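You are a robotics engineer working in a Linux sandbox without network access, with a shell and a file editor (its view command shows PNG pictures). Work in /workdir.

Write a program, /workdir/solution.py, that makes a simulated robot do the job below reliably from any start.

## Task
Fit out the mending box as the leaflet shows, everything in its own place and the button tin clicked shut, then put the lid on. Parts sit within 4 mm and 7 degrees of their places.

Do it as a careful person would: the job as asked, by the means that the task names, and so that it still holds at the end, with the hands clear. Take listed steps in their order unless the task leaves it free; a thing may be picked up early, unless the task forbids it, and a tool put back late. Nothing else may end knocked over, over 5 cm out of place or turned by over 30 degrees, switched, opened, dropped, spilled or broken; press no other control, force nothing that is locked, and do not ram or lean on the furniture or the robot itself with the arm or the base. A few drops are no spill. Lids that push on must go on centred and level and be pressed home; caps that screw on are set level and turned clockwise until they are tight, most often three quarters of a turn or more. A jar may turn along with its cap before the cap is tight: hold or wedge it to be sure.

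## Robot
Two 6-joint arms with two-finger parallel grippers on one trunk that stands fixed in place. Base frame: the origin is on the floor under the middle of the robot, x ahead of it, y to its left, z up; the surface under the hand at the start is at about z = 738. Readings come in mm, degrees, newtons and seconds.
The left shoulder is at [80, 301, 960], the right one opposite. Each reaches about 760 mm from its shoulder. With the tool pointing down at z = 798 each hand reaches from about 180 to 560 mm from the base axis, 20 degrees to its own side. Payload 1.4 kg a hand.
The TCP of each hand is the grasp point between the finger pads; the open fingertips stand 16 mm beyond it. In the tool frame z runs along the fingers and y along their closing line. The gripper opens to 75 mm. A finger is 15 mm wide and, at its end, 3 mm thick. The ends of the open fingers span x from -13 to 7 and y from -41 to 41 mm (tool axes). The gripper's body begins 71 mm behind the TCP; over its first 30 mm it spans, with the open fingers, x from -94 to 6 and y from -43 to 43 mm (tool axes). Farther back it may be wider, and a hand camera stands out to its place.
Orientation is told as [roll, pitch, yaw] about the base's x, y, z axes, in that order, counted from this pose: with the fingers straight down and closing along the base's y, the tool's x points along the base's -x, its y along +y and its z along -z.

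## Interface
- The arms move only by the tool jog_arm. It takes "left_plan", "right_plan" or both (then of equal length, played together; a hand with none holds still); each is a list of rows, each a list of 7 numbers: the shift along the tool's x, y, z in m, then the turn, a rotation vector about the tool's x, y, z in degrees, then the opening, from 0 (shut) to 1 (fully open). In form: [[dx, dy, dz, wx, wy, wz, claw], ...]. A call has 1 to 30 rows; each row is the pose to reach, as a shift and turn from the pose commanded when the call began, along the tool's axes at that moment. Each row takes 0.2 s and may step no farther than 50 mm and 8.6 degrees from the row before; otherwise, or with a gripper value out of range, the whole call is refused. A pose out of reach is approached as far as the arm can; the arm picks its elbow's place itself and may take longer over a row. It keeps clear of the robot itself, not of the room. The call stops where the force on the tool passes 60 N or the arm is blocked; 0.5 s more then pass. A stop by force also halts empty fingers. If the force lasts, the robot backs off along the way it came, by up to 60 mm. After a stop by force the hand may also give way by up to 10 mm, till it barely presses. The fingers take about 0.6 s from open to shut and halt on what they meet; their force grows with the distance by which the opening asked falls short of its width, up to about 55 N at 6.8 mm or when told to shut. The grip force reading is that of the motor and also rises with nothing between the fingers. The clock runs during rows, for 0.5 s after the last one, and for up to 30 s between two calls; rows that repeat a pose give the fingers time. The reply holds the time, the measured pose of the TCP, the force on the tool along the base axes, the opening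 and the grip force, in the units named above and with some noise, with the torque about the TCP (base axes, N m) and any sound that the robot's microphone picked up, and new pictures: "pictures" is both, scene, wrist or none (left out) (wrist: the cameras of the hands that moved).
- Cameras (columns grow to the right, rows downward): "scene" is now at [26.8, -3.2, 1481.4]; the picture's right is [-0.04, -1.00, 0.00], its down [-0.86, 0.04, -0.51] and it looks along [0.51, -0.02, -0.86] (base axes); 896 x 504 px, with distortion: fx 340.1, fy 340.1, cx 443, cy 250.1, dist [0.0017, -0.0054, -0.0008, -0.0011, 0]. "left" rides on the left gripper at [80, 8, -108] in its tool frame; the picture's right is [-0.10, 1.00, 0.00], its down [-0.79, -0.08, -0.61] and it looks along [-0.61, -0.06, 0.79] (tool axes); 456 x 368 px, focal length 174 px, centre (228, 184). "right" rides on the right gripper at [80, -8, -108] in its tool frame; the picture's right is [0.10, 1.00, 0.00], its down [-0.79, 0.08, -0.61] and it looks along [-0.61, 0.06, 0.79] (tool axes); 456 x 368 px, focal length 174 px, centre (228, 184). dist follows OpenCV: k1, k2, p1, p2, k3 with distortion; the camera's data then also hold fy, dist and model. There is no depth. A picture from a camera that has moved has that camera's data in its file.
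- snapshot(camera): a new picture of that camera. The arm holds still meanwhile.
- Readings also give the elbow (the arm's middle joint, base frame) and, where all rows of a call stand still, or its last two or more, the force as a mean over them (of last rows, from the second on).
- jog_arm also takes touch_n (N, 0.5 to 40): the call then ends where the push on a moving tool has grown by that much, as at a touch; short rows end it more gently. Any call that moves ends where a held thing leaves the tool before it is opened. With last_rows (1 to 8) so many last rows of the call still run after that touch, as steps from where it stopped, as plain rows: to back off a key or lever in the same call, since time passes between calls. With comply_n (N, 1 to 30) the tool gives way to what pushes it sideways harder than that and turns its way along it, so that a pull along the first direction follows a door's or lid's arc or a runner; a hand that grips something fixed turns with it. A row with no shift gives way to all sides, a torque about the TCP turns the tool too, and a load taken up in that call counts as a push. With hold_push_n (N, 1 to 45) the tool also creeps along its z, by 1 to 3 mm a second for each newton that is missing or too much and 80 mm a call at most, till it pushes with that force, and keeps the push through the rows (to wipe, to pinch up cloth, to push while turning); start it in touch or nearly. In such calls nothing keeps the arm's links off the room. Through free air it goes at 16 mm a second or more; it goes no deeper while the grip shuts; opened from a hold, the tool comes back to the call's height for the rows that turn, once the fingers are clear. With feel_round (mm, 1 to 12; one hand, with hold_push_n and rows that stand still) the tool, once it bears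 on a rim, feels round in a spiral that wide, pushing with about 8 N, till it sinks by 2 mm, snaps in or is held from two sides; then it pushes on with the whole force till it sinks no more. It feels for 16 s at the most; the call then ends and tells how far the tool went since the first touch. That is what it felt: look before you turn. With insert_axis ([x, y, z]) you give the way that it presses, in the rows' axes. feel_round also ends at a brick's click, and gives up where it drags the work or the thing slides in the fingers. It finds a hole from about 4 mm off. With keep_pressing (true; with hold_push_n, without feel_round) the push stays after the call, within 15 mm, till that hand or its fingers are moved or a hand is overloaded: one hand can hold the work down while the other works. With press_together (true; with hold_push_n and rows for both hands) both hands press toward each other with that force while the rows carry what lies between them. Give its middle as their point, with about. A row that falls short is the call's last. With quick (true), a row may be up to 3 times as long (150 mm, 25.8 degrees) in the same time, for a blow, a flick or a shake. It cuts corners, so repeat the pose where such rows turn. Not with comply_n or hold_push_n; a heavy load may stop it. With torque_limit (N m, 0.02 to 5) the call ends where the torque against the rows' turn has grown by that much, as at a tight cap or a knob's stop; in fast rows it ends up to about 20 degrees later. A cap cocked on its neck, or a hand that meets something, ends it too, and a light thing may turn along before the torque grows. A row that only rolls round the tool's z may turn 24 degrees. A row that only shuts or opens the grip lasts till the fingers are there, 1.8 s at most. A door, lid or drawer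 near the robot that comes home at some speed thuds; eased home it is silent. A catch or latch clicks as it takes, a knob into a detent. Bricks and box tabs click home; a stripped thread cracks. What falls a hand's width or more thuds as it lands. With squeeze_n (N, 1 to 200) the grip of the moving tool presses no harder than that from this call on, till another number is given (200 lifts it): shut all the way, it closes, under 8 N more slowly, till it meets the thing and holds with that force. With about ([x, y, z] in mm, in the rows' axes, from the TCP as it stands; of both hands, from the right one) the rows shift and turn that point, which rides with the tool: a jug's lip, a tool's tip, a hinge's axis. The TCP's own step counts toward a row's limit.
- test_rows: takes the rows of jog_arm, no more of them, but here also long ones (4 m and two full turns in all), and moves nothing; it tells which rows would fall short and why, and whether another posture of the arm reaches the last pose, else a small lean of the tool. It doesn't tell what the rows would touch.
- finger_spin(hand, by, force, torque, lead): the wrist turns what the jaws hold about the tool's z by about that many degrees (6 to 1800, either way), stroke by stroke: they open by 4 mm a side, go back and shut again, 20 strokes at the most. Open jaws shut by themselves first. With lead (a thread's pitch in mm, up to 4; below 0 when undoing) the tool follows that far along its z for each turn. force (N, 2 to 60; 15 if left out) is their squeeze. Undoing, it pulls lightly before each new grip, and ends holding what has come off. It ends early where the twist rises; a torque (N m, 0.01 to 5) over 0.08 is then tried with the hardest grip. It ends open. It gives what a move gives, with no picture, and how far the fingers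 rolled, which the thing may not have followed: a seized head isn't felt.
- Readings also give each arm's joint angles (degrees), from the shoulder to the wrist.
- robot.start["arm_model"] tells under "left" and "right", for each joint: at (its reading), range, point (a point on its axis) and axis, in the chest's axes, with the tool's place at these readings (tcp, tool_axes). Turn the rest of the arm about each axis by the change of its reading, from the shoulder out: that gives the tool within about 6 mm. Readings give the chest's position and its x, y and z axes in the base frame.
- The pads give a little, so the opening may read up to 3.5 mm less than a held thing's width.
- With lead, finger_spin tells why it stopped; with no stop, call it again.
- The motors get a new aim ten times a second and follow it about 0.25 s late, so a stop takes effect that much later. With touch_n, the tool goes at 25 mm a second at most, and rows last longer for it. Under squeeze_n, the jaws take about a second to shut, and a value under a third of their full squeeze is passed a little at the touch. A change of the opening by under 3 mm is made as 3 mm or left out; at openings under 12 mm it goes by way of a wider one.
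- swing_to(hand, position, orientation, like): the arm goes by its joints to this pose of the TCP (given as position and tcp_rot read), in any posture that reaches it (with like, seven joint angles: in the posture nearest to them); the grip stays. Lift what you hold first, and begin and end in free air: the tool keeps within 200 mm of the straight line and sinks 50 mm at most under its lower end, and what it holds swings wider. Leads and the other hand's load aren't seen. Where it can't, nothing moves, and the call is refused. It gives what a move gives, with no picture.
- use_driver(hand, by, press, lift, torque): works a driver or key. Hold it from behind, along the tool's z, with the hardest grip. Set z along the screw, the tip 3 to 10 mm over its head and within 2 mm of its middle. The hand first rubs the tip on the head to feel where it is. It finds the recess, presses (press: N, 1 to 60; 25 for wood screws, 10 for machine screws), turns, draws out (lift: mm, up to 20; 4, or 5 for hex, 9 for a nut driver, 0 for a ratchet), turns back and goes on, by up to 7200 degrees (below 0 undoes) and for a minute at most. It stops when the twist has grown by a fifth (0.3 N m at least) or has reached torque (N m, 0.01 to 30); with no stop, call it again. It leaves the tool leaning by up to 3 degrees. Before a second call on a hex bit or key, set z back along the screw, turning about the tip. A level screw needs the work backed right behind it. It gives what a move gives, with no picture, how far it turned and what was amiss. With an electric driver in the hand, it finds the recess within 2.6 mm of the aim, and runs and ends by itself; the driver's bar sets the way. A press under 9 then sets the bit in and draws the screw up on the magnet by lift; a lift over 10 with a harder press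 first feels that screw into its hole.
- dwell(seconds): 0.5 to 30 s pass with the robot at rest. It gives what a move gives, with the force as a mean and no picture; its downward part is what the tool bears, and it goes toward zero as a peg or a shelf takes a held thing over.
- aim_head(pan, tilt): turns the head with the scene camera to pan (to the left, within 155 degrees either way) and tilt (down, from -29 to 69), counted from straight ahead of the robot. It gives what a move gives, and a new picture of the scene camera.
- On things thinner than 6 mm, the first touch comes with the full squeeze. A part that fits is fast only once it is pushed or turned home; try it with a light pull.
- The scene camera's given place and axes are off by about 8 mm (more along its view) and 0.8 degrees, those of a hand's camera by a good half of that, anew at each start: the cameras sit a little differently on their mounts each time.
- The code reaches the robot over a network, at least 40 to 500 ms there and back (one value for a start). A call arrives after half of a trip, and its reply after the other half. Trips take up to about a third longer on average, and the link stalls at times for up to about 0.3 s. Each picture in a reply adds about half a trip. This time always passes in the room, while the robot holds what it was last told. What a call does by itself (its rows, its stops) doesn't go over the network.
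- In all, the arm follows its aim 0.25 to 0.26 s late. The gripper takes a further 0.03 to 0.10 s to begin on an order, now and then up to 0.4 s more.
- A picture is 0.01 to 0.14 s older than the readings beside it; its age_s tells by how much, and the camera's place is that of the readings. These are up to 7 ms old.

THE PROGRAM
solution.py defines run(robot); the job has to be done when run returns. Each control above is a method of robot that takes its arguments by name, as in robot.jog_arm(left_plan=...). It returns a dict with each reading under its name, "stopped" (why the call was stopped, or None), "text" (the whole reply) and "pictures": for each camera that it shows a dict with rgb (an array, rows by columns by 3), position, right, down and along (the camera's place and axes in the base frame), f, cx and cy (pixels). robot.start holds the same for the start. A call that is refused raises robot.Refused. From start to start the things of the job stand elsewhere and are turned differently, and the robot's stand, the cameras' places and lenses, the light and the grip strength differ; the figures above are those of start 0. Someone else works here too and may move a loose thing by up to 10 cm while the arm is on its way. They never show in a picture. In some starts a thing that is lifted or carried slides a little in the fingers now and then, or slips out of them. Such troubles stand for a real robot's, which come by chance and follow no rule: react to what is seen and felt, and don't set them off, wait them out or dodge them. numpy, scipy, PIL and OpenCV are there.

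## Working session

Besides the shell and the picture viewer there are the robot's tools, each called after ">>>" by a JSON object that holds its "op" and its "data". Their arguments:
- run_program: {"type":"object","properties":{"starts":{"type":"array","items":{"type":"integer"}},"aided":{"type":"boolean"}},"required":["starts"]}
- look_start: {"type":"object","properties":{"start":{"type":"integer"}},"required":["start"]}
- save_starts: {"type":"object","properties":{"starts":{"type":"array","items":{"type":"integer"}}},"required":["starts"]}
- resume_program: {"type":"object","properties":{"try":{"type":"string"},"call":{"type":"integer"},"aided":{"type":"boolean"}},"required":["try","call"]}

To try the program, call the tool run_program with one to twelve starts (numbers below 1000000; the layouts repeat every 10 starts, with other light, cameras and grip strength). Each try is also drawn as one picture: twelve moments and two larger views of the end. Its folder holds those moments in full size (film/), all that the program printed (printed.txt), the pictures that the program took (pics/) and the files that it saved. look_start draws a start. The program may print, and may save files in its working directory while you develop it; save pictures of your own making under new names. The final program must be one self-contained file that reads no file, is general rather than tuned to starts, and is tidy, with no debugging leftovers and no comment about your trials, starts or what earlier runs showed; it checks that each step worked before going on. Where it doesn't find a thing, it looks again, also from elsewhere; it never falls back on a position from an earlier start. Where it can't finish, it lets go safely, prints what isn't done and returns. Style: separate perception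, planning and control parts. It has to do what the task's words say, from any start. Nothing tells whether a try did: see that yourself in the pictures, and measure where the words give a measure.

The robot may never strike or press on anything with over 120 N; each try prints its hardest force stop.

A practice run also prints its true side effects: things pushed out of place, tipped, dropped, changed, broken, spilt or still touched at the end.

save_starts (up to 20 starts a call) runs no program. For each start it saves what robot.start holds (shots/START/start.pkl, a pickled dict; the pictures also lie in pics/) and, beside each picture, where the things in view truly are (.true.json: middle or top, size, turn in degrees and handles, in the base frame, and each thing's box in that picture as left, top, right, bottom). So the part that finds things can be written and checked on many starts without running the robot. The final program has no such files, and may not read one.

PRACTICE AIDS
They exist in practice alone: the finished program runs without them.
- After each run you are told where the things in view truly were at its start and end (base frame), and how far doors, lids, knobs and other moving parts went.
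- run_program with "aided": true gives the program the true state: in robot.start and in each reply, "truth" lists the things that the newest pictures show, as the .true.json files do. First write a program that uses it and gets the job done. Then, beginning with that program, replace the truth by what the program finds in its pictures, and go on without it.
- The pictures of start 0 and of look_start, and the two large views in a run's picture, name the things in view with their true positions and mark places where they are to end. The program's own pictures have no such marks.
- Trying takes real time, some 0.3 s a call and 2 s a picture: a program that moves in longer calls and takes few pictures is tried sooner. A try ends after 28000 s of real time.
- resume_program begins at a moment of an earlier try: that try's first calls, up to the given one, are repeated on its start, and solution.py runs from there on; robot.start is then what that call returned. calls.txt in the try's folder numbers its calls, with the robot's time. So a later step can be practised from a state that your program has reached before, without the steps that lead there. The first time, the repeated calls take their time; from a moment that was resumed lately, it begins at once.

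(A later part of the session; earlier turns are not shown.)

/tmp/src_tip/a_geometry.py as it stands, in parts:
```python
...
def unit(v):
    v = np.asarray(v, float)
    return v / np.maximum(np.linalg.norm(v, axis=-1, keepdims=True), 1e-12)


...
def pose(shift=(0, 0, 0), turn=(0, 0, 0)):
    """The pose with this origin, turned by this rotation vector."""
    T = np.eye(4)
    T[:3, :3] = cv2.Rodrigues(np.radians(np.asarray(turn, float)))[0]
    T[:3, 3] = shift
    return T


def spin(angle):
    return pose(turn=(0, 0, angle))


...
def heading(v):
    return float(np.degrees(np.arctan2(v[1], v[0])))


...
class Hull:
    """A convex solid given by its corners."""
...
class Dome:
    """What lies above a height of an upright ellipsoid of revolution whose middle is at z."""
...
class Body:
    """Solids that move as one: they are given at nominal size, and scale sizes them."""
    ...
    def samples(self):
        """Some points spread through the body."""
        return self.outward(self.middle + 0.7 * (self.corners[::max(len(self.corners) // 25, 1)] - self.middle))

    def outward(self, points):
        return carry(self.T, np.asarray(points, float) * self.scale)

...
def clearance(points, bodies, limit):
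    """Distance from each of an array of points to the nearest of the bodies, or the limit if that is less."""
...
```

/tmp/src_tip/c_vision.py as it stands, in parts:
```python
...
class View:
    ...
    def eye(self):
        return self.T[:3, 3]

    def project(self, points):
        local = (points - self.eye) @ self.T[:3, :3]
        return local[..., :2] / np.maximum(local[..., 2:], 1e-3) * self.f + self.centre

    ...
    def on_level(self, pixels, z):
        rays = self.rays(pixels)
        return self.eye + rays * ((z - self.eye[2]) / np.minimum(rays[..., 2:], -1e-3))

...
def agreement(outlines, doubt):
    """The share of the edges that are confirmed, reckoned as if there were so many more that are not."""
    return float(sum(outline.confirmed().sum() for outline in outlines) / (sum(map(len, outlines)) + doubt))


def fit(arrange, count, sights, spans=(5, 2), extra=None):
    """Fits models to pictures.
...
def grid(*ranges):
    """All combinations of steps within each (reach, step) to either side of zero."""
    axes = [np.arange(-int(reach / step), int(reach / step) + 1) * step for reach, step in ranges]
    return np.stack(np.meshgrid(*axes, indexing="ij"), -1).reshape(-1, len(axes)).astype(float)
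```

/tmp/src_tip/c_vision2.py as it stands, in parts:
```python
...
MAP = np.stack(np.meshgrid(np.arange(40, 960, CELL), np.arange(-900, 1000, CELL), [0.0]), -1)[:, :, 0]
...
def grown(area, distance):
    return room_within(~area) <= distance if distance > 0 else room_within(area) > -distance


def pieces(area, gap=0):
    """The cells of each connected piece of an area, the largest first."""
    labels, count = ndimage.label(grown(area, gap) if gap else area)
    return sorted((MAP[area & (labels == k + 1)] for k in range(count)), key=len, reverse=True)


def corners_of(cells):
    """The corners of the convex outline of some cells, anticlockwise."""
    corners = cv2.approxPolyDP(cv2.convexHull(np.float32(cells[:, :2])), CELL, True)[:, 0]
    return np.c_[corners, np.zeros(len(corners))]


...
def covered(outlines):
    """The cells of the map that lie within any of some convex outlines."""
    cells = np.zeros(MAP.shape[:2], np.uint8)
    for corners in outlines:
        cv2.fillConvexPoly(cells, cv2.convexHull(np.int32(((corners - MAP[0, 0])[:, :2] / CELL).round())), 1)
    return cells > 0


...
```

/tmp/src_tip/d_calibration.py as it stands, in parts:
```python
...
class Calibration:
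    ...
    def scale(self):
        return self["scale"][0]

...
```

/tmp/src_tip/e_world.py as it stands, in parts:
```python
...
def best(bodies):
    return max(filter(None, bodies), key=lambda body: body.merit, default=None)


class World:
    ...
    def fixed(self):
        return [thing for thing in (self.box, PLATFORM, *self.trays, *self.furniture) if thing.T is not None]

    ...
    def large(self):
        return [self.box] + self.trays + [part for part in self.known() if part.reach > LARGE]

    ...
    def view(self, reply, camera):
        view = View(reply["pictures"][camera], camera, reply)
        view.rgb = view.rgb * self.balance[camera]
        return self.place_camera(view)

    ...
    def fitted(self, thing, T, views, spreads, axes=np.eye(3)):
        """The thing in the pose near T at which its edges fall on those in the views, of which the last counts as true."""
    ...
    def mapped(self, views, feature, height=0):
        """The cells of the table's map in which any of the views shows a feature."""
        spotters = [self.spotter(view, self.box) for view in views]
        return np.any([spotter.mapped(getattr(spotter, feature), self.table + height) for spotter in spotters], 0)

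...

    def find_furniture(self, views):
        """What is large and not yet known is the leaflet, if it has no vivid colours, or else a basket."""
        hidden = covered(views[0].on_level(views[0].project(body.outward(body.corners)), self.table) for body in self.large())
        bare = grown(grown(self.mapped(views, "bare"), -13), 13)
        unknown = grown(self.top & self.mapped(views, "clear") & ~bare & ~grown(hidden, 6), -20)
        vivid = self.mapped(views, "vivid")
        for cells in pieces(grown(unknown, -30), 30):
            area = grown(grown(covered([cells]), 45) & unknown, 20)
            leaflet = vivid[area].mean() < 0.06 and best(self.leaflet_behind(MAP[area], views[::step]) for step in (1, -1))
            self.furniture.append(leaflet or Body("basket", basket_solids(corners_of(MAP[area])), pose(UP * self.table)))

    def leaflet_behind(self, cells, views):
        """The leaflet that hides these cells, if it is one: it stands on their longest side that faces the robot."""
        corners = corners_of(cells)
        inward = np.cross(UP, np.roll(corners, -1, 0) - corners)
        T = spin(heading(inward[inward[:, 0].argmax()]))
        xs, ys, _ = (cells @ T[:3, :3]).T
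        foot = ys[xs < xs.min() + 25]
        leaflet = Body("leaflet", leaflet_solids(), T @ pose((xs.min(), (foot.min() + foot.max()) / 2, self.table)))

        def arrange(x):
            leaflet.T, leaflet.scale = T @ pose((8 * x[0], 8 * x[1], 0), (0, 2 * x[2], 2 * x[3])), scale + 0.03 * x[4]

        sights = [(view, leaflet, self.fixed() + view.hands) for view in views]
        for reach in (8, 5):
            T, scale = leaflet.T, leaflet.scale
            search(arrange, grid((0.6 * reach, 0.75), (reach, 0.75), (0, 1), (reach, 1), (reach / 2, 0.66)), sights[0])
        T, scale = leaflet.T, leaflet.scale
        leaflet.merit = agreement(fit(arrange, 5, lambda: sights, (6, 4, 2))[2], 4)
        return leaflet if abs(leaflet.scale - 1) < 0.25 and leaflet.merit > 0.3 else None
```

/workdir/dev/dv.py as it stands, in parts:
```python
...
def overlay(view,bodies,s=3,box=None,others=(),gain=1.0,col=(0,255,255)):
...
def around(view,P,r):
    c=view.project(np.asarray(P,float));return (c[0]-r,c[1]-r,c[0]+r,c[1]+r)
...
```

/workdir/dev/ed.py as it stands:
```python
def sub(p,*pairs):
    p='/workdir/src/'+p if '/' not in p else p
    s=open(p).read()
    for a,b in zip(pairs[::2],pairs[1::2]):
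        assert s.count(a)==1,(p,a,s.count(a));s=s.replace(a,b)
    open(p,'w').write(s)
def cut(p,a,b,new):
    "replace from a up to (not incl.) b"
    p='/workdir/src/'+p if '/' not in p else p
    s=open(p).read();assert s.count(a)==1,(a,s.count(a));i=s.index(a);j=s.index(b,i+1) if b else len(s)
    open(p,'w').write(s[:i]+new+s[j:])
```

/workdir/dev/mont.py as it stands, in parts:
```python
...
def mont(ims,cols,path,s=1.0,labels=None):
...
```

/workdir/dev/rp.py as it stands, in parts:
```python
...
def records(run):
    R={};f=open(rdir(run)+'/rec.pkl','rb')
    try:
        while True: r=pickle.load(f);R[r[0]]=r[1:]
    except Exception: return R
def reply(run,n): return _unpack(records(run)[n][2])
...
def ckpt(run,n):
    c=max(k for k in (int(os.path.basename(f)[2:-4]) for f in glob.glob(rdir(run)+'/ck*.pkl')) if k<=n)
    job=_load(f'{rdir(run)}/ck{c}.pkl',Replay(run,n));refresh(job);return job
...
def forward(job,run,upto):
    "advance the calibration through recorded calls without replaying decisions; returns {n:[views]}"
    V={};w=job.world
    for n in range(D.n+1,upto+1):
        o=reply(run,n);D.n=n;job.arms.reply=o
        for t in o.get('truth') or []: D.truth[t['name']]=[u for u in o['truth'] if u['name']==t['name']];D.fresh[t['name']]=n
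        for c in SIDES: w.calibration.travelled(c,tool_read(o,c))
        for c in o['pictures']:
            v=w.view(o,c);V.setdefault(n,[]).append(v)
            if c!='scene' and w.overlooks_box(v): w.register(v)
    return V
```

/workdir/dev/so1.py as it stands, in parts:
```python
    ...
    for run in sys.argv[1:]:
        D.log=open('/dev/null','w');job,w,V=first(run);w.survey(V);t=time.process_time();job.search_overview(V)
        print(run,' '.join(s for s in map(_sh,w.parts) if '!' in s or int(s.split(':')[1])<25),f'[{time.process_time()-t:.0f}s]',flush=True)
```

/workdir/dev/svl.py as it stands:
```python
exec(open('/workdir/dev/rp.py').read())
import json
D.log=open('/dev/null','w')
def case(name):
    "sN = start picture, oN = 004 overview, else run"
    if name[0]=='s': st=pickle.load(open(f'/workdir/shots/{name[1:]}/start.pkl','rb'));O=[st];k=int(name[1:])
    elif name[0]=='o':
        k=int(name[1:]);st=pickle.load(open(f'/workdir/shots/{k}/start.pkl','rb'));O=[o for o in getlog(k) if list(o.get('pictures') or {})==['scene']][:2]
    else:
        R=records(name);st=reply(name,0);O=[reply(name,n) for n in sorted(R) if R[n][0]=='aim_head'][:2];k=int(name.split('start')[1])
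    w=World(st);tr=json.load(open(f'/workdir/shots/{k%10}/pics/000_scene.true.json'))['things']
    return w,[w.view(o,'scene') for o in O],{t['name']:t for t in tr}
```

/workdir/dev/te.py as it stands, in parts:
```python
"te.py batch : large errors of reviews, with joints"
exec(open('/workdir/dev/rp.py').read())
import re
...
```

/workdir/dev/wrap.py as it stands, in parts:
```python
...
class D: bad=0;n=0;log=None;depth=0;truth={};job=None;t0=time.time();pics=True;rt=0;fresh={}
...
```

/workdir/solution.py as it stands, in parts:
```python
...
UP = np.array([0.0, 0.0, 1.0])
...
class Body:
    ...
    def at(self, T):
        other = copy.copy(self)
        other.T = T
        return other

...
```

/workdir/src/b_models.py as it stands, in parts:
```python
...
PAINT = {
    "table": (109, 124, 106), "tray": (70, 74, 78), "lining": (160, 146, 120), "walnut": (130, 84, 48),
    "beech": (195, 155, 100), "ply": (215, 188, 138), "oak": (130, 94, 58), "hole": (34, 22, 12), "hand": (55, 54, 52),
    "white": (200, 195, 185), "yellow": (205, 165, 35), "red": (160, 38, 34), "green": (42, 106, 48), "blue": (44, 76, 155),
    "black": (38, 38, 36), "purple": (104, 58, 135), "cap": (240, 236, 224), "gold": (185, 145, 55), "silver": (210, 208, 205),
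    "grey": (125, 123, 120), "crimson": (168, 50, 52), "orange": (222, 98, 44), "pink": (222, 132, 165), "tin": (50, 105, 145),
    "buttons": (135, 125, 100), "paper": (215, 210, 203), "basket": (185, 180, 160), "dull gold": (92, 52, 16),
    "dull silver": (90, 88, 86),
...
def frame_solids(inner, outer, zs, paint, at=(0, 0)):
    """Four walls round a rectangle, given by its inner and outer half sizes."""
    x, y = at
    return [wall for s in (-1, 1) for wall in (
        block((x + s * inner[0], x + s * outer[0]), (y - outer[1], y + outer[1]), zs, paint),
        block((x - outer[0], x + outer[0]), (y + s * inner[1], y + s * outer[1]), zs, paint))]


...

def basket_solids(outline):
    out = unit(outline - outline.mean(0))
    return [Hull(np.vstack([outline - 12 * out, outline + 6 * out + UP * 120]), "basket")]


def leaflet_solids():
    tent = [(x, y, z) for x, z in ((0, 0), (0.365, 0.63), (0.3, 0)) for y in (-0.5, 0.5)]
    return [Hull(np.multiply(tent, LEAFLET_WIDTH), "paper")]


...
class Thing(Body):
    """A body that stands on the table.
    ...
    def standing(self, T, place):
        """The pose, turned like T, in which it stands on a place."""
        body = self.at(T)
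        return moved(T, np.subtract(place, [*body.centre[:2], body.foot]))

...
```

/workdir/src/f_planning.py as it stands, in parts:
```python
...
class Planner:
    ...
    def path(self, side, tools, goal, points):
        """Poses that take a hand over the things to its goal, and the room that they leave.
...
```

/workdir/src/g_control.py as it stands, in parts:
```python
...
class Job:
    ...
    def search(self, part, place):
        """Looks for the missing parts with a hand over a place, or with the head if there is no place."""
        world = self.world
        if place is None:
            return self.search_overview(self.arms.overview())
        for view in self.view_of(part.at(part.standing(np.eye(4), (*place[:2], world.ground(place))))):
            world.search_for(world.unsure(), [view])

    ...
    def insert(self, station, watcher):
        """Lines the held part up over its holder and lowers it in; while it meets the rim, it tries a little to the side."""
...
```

View /workdir/v/m.png

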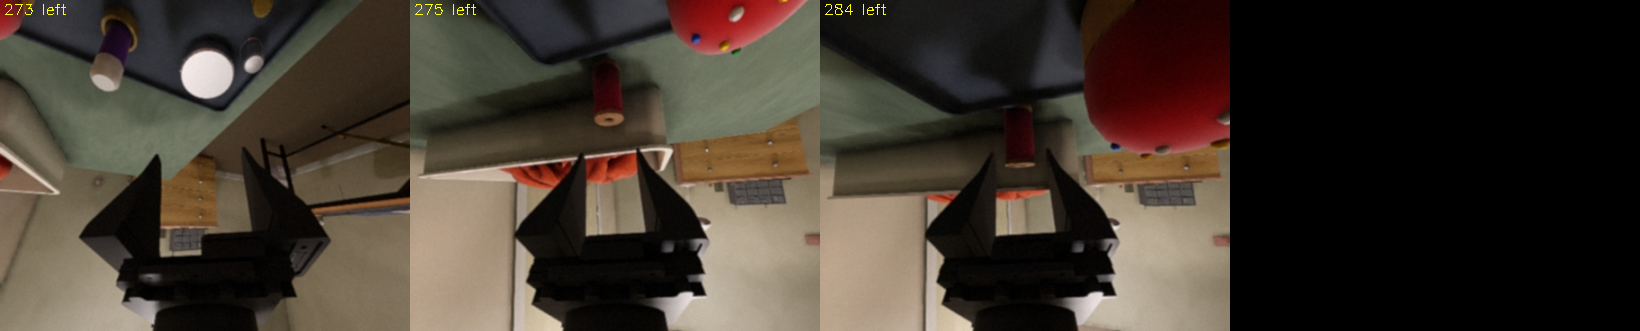

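```bash
cd /workdir && cat dev/sv.py | head -30; cat > /tmp/t1.py <<'E'
exec(open('/workdir/dev/rp.py').read())
ims=[]
for s in (14,10,11,12,18,19):
    run=f'028_start{s}'
    job=ckpt(run,50);w=job.world;D.log=open('/dev/null','w')
    n=[n for n,r in records(run).items() if 'scene' in r[2]['pictures'] and n][0]
    v=w.view(reply(run,n),'scene')
    b=[b for b in w.furniture if b.name=='basket']
    if b: ims.append(overlay(v,b,4,around(v,b[0].centre-UP*30,65),gain=1.3))
    if s==14:
        print([(t['name'],np.round(t['centre']),t.get('size'),t.get('turn')) for t in v.reply['truth'] if 'bask' in t['name']])
        p=[p for p in w.parts if p.name=='red reel'][0];p.T=p.standing(np.eye(4),(387,684,w.table));print(clearance(p.samples(),w.furniture,50).min())
mont(ims,3,'/workdir/v/m.png',1)
E
python /tmp/t1.py
```

```text
"survey benchmark: python dev/sv.py case..."
exec(open('/workdir/dev/svl.py').read())
ims=[]
for run in sys.argv[1:]:
    w,V,tr=case(run)
    ok=w.find_box(V);w.balance_colours(V);w.survey(V)
    c=corners_of(MAP[w.top]);f=lambda b:f"{b.name[:2]} {b.centre[0]:.0f},{b.centre[1]:.0f}"+(f" s{b.scale:.2f} a{b.merit:.2f}" if b.name[:2]=='le' else '')
    print(run[-7:],f"agr {V[0].agreement:.2f} yaw {(heading(w.box.T[:3,0])-tr['mending box']['yaw']+180)%360-180:.0f} err",[round(length(b.centre-tr[_tn(b.name)]['centre'])) for b in [w.box]+w.known()],'top',sorted(np.int32(cv2.minAreaRect(np.float32(c[:,:2]))[1]).tolist()),'|'.join(map(f,w.trays+sorted(w.furniture,key=lambda b:b.name))),flush=True)
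    for v in V[:int(os.environ.get('N',0))]:
        im=overlay(v,w.trays+w.furniture+w.known(),1,gain=1.3)
        sp=w.spotter(v,w.box);im[sp.bare]=im[sp.bare]*[.6,1,.6]
        P=np.vstack([np.linspace(a,b,30) for a,b in zip(c,np.roll(c,1,0))])+UP*w.table
        for p in v.project(P): cv2.circle(im,tuple(np.int32(p).tolist()),1,(255,0,0),-1)
        ims.append(im)
if ims: mont(ims,int(os.environ.get('C',2)),'/workdir/v/m.png',float(os.environ.get('S',.9)))
[]
5.560007595654383
```

View /workdir/v/m.png

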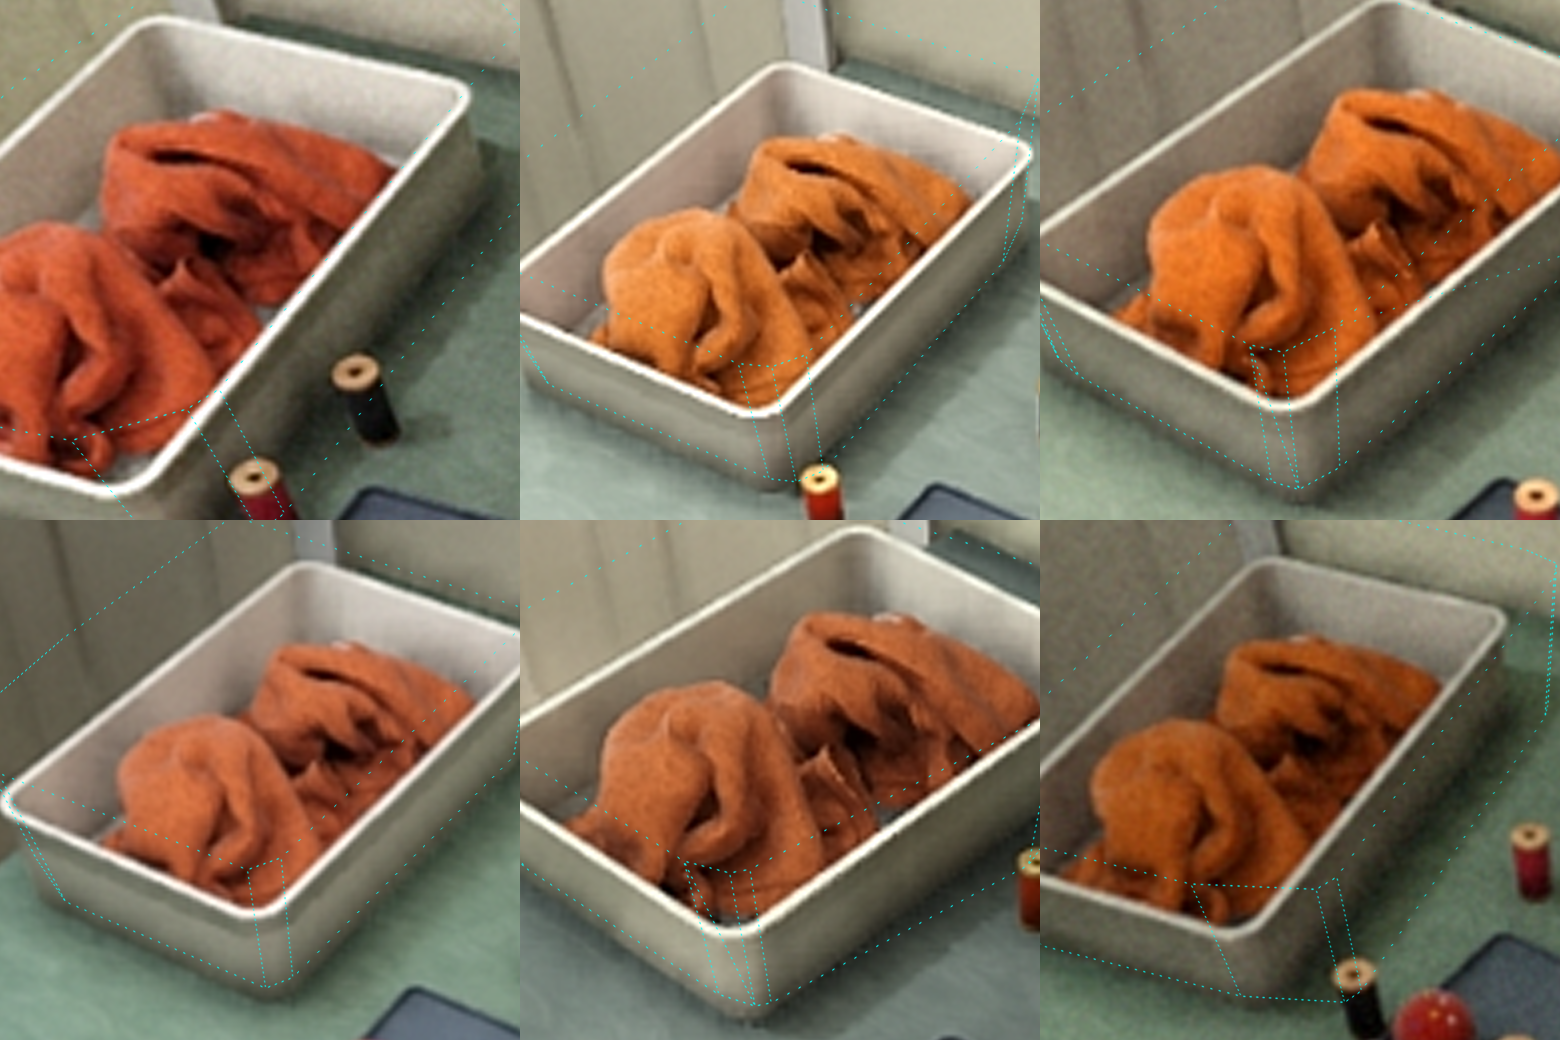

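```bash
cd /workdir && cat dev/svl.py; sed -n 110,338p src/a_geometry.py | grep -A2 "^class \|^def \|def __init__" | grep -v "^--\|^$" | cut -c1-170; cat > /tmp/t1.py <<'E'
exec(open('/workdir/dev/rp.py').read())
from scipy.optimize import least_squares
P={12:[(-8,285),(255,405),(510,108),(300,36),(268,484)],10:[(-30,300),(250,425),(522,152),(262,58),(265,500)]}
for s in P:
    run=f'028_start{s}'
    job=ckpt(run,50);w=job.world
    n=[n for n,r in records(run).items() if 'scene' in r[2]['pictures'] and n][0]
    v=w.view(reply(run,n),'scene');b=[b for b in w.furniture if b.name=='basket']
    px=np.array(P[s])/4+around(v,b[0].centre-UP*30,65)[:2]
    foot=v.on_level(px[4],w.table)
    for h in (70,80,90,100):
        c=v.on_level(px[:4],w.table+h);print(s,w.box.scale.round(2),h,np.linalg.norm(c-np.roll(c,1,0),axis=1),(foot-c[1])@unit(c[[0,2]]-c[1]).T)
E
python /tmp/t1.py
```

```text
exec(open('/workdir/dev/rp.py').read())
import json
D.log=open('/dev/null','w')
def case(name):
    "sN = start picture, oN = 004 overview, else run"
    if name[0]=='s': st=pickle.load(open(f'/workdir/shots/{name[1:]}/start.pkl','rb'));O=[st];k=int(name[1:])
    elif name[0]=='o':
        k=int(name[1:]);st=pickle.load(open(f'/workdir/shots/{k}/start.pkl','rb'));O=[o for o in getlog(k) if list(o.get('pictures') or {})==['scene']][:2]
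    else:
        R=records(name);st=reply(name,0);O=[reply(name,n) for n in sorted(R) if R[n][0]=='aim_head'][:2];k=int(name.split('start')[1])
    w=World(st);tr=json.load(open(f'/workdir/shots/{k%10}/pics/000_scene.true.json'))['things']
    return w,[w.view(o,'scene') for o in O],{t['name']:t for t in tr}
def block(xs, ys, zs, paint):
    return Hull(list(itertools.product(xs, ys, zs)), paint)
class Round:
    """An upright cylinder or cone, with a bore if wanted."""
    def __init__(self, zs, radii, paint, bore=0.0, at=(0, 0)):
        self.zs, self.radii = np.asarray(zs, float), np.broadcast_to(radii, 2).astype(float)
        self.paint, self.bore, self.foot = paint, bore, np.array([*at, 0.0])
class Dome:
    """What lies above a height of an upright ellipsoid of revolution whose middle is at z."""
    def __init__(self, low, z, radius, height, paint):
        self.middle, self.radii, self.reach = UP * z, np.array([radius, radius, height]), max(radius, height)
        self.cut, self.paint = (low - z) / height, paint
class Body:
    """Solids that move as one: they are given at nominal size, and scale sizes them."""
    def __init__(self, name, solids, T=None, scale=1.0, paint=None):
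        self.name, self.solids, self.T, self.scale, self.paint = name, solids, T, scale, paint or solids[0].paint
        self.corners = np.vstack([s.corners for s in solids])
def within(points, low, high):
    """Indices of the points between two corners."""
    some = np.flatnonzero((points[:, 0] > low[0]) & (points[:, 0] < high[0]) & (points[:, 2] < high[2]))
def rays_toward(thing, eye, rays):
    """Indices of the rays that pass through the thing's bounding sphere."""
    to = thing.middle - eye
def shade(paint, normals, rays):
    """The colour of a surface under light from above; metal is bright where it mirrors what is above."""
    if paint in METALS:
def trace(bodies, eye, rays):
    """What each ray from the eye meets: its distance, its expected colour and the body's index."""
    depth, owner = np.full(len(rays), np.inf), np.full(len(rays), -1)
def unhidden(points, eye, bodies, slack):
    """Which of the points lie no more than the slack behind the bodies, as seen from the eye."""
    return trace(bodies, eye, unit(points - eye))[0] > np.linalg.norm(points - eye, axis=1) - slack
def clearance(points, bodies, limit):
    """Distance from each of an array of points to the nearest of the bodies, or the limit if that is less."""
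    flat = np.asfortranarray(points.reshape(-1, 3))
12 0.93 70 [389.  240.2 394.8 208.9] [-1.9 -3. ]
12 0.93 80 [383.2 236.6 389.  205.8] [6.2 6.2]
12 0.93 90 [377.4 233.1 383.1 202.7] [14.2 15.3]
12 0.93 100 [371.7 229.5 377.2 199.6] [22.3 24.4]
10 0.96 70 [367.5 253.6 364.9 259.8] [-0.6 -0.6]
10 0.96 80 [362.  249.9 359.5 255.9] [7.4 7.5]
10 0.96 90 [356.6 246.1 354.1 252.1] [15.3 15.6]
10 0.96 100 [351.1 242.4 348.7 248.2] [23.2 23.7]
```

```bash
cd /workdir && cat > /tmp/t1.py <<'E'
exec(open('/workdir/dev/rp.py').read())
def tub(a,b,h,t,r):
    c=np.array([(x,y,0) for x in(-1,1) for y in(-1,1)])
    return [Hull(np.vstack([c*(a-t,b-t,0),c*(a-2,b-2,0)+UP*(h-2)]),'basket')]+frame_solids((a-r,b-r),(a,b),(h-3,h),'cap')+[Dome(h-2,h-2,70,25,'orange')]
PAINT['basket']=(150,145,130)
P={12:[(-8,285),(255,405),(510,108),(300,36),(268,484)],10:[(-30,300),(250,425),(522,152),(262,58),(265,500)]}
ims=[]
for s in P:
    run=f'028_start{s}'
    job=ckpt(run,50);w=job.world
    n=[n for n,r in records(run).items() if 'scene' in r[2]['pictures'] and n][0]
    v=w.view(reply(run,n),'scene');b=[b for b in w.furniture if b.name=='basket']
    box=around(v,b[0].centre-UP*30,65);px=np.array(P[s])/4+box[:2]
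    c=v.on_level(px[:4],w.table+85)
    d=np.array([183,120,85,11,8.]);x=unit(c[2]-c[1]);T=pose(c[1]+x*d[0]+np.cross(UP,x)*d[1]-UP*85,UP*heading(x))
    def sc(d,T):
        B=Thing('b',tub(*d));B=w.fitted(B,T,[v],(8,8,.1,.01,.01,3));return B
    w.furniture=[]
    B=sc(d,T)
    for step in (4,4,2,1):
        for k in range(5):
            for sg in (1,-1):
                while True:
                    e=d.copy();e[k]+=sg*step*(0.5 if k==4 else 1);C=sc(e,B.T)
                    if C.agreement>B.agreement+.003: B,d=C,e
                    else: break
    print(s,d,B.agreement,B.centre)
    ims.append(overlay(v,[B],4,around(v,B.centre,85),gain=1.3))
mont(ims,3,'/workdir/v/m.png',1)
E
python /tmp/t1.py
```

```text
12 [191. 124.  81.   3.   8.] 0.7777777777777778 [796.4 657.6 792.6]
10 [181. 127.  86.  11.   8.] 0.8367346938775511 [744.6 683.5 793.4]
```

View /workdir/v/m.png

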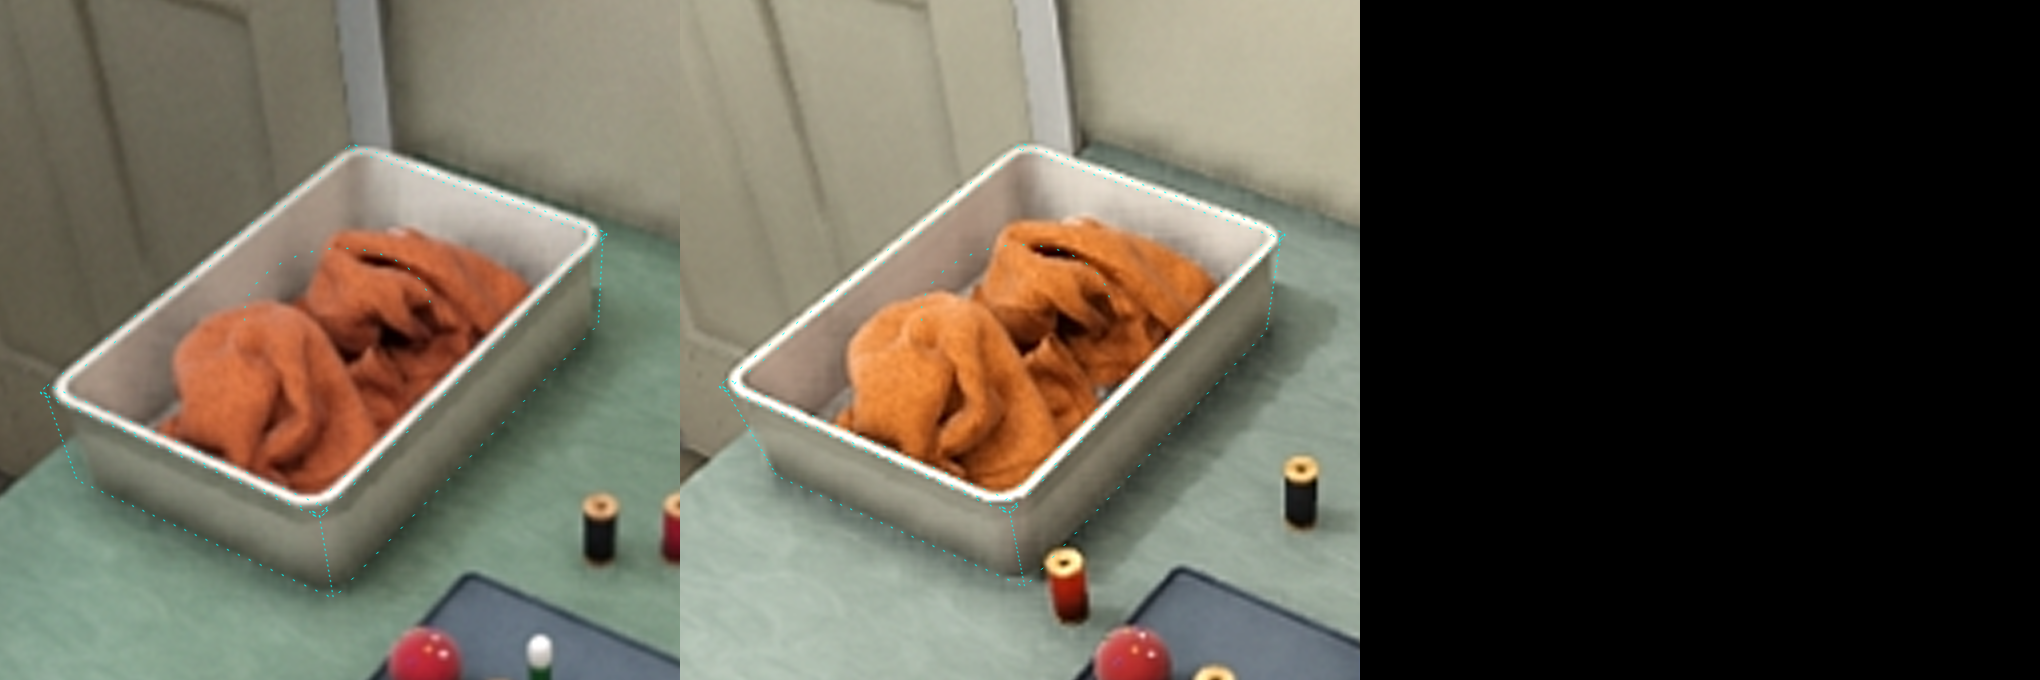

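```bash
cd /workdir && cat > /tmp/e.py <<'E'
import sys;sys.path.insert(0,'dev')
from ed import *
cut('src/b_models.py','def basket_solids(outline):','def leaflet_solids','''def basket_solids():
    corners = np.array([(x, y, 0) for x in (-1, 1) for y in (-1, 1)])
    tub = Hull(np.vstack([corners * (174, 114, 0), corners * (183, 123, 0) + UP * 85]), "basket")
    return [tub] + frame_solids((177, 117), (185, 125), (84, 87), "cap")


def heap_solids(outline):
    out = unit(outline - outline.mean(0))
    return [Hull(np.vstack([outline - 20 * out, outline + UP * 110]), "basket")]


''')
sub('src/b_models.py','"basket": (185, 180, 160)','"basket": (150, 145, 130)')
s=open('src/e_world.py').read();i=s.index('    def find_furniture(self, views):')
s=s[:i]+'''    def find_furniture(self, views):
        """What is large and not yet known is the leaflet, if it has no vivid colours, or else the basket or some other heap."""
        hidden = covered(views[0].on_level(views[0].project(body.outward(body.corners)), self.table) for body in self.large())
        bare = grown(grown(self.mapped(views, "bare"), -13), 13)
        unknown = grown(self.top & self.mapped(views, "clear") & ~bare & ~grown(hidden, 6), -20)
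        vivid = self.mapped(views, "vivid")
        for cells in pieces(grown(unknown, -30), 30):
            area = grown(grown(covered([cells]), 45) & unknown, 20)
            guesses = [self.leaflet_behind(MAP[area])] if vivid[area].mean() < 0.06 else self.baskets_behind(MAP[area])
            found = best(self.sized(guess, views[::step]) for guess in guesses for step in (1, -1))
            self.furniture.append(found or Body("heap", heap_solids(corners_of(MAP[area])), pose(UP * self.table)))

    def leaflet_behind(self, cells):
        """A leaflet that would hide these cells: it stands on their longest side that faces the robot."""
        corners = corners_of(cells)
        inward = np.cross(UP, np.roll(corners, -1, 0) - corners)
        T = spin(heading(inward[inward[:, 0].argmax()]))
        xs, ys, _ = (cells @ T[:3, :3]).T
        foot = ys[xs < xs.min() + 25]
        return Body("leaflet", leaflet_solids(), T @ pose((xs.min(), (foot.min() + foot.max()) / 2, self.table)))

    def baskets_behind(self, cells):
        """Baskets that would hide these cells: they stand, one way or the other, in their nearest corner."""
        basket, corners = Body("basket", basket_solids()), cv2.boxPoints(cv2.minAreaRect(np.float32(cells[:, :2])))
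        corners = np.c_[np.roll(corners, -np.linalg.norm(corners, axis=1).argmin(), 0), np.full(4, self.table)]
        sides = unit(corners[1::2] - corners[0])
        return [basket.at(pose(corners[0] + basket.corners.max(0)[:2] @ axes, UP * heading(axes[0]))) for axes in (sides, sides[::-1])]

    def sized(self, guess, views):
        """A large body fitted in place and size from a rough guess, or None if the views do not bear it out."""
        body = guess.at(guess.T)

        def arrange(x):
            body.T, body.scale = T @ pose((8 * x[0], 8 * x[1], 0), (0, lean * x[2], 2 * x[3])), scale + 0.03 * x[4]

        sights, lean = [(view, body, self.fixed() + view.hands) for view in views], 2 * (body.paint == "paper")
        for reach in (8, 5):
            T, scale = body.T, body.scale
            search(arrange, grid((0.6 * reach, 0.75), (reach, 0.75), (0, 1), (reach, 1), (reach / 2, 0.66)), sights[0])
        T, scale = body.T, body.scale
        body.merit = agreement(fit(arrange, 5, lambda: sights, (6, 4, 2))[2], 4)
        return body if abs(body.scale - 1) < 0.25 and body.merit > 0.3 else None
'''
open('src/e_world.py','w').write(s)
sub('dev/sv.py',"if b.name[:2]=='le' else","if b.name[:2] in('le','ba') else")
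E
cat dev/ed.py; python /tmp/e.py; (python dev/sv.py 028_start1{0,1,2,3,4,5,6,7,8,9} > /tmp/o1 & python dev/sv.py 020_start1{0,1,2,3,4,5,6,7,8,9} >/tmp/o2; wait); cat /tmp/o1 /tmp/o2 | sed -E 's/agr.*\] no[^|]*\|//' | sort
```

```text
def sub(p,*pairs):
    p='/workdir/src/'+p if '/' not in p else p
    s=open(p).read()
    for a,b in zip(pairs[::2],pairs[1::2]):
        assert s.count(a)==1,(p,a,s.count(a));s=s.replace(a,b)
    open(p,'w').write(s)
def cut(p,a,b,new):
    "replace from a up to (not incl.) b"
    p='/workdir/src/'+p if '/' not in p else p
    s=open(p).read();assert s.count(a)==1,(a,s.count(a));i=s.index(a);j=s.index(b,i+1) if b else len(s)
    open(p,'w').write(s[:i]+new+s[j:])
start10 tr 466,-274|ba 742,680 s0.99 a0.75|le 796,166 s0.90 a0.90
start10 tr 466,-274|ba 743,681 s0.99 a0.75|le 797,167 s0.90 a0.90
start11 tr 481,-278|ba 810,656 s1.06 a0.67|le 765,95 s1.02 a0.85
start11 tr 482,-278|ba 810,656 s1.06 a0.67|le 765,96 s1.02 a0.85
start12 tr 510,-304|ba 788,671 s1.00 a0.64|le 851,15 s1.00 a0.87
start12 tr 510,-304|ba 789,671 s1.00 a0.64|le 851,15 s1.00 a0.86
start13 tr 327,-291|ba 807,575 s1.00 a0.68|le 672,-59 s0.99 a0.90
start13 tr 327,-292|ba 807,575 s1.00 a0.67|le 673,-59 s0.99 a0.91
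start14 tr 423,-140|ba 490,862 s1.09 a0.59|le 651,335 s1.04 a0.88
start14 tr 424,-140|ba 490,861 s1.09 a0.61|le 651,334 s1.04 a0.88
start15 tr 366,-412|ba 833,471 s1.01 a0.69|le 761,-196 s0.89 a0.91
start15 tr 367,-412|ba 833,471 s1.01 a0.69|le 761,-196 s0.89 a0.92
start16 tr 400,-329|ba 807,593 s1.03 a0.67|le 759,-101 s1.06 a0.81
start16 tr 400,-330|ba 807,593 s1.03 a0.66|le 759,-102 s1.05 a0.81
start17 tr 401,-268|ba 858,646 s1.09 a0.76|le 766,59 s1.04 a0.89
start17 tr 401,-270|ba 859,646 s1.09 a0.77|le 766,59 s1.04 a0.89
start18 tr 343,-239|ba 790,639 s1.03 a0.69|le 718,-22 s0.99 a0.91
start18 tr 344,-238|ba 791,639 s1.03 a0.70|le 718,-22 s0.99 a0.90
start19 tr 564,-213|ba 648,759 s0.94 a0.61|le 811,218 s0.87 a0.88
start19 tr 564,-213|ba 661,766 s1.07 a0.59|le 809,218 s0.87 a0.88
```

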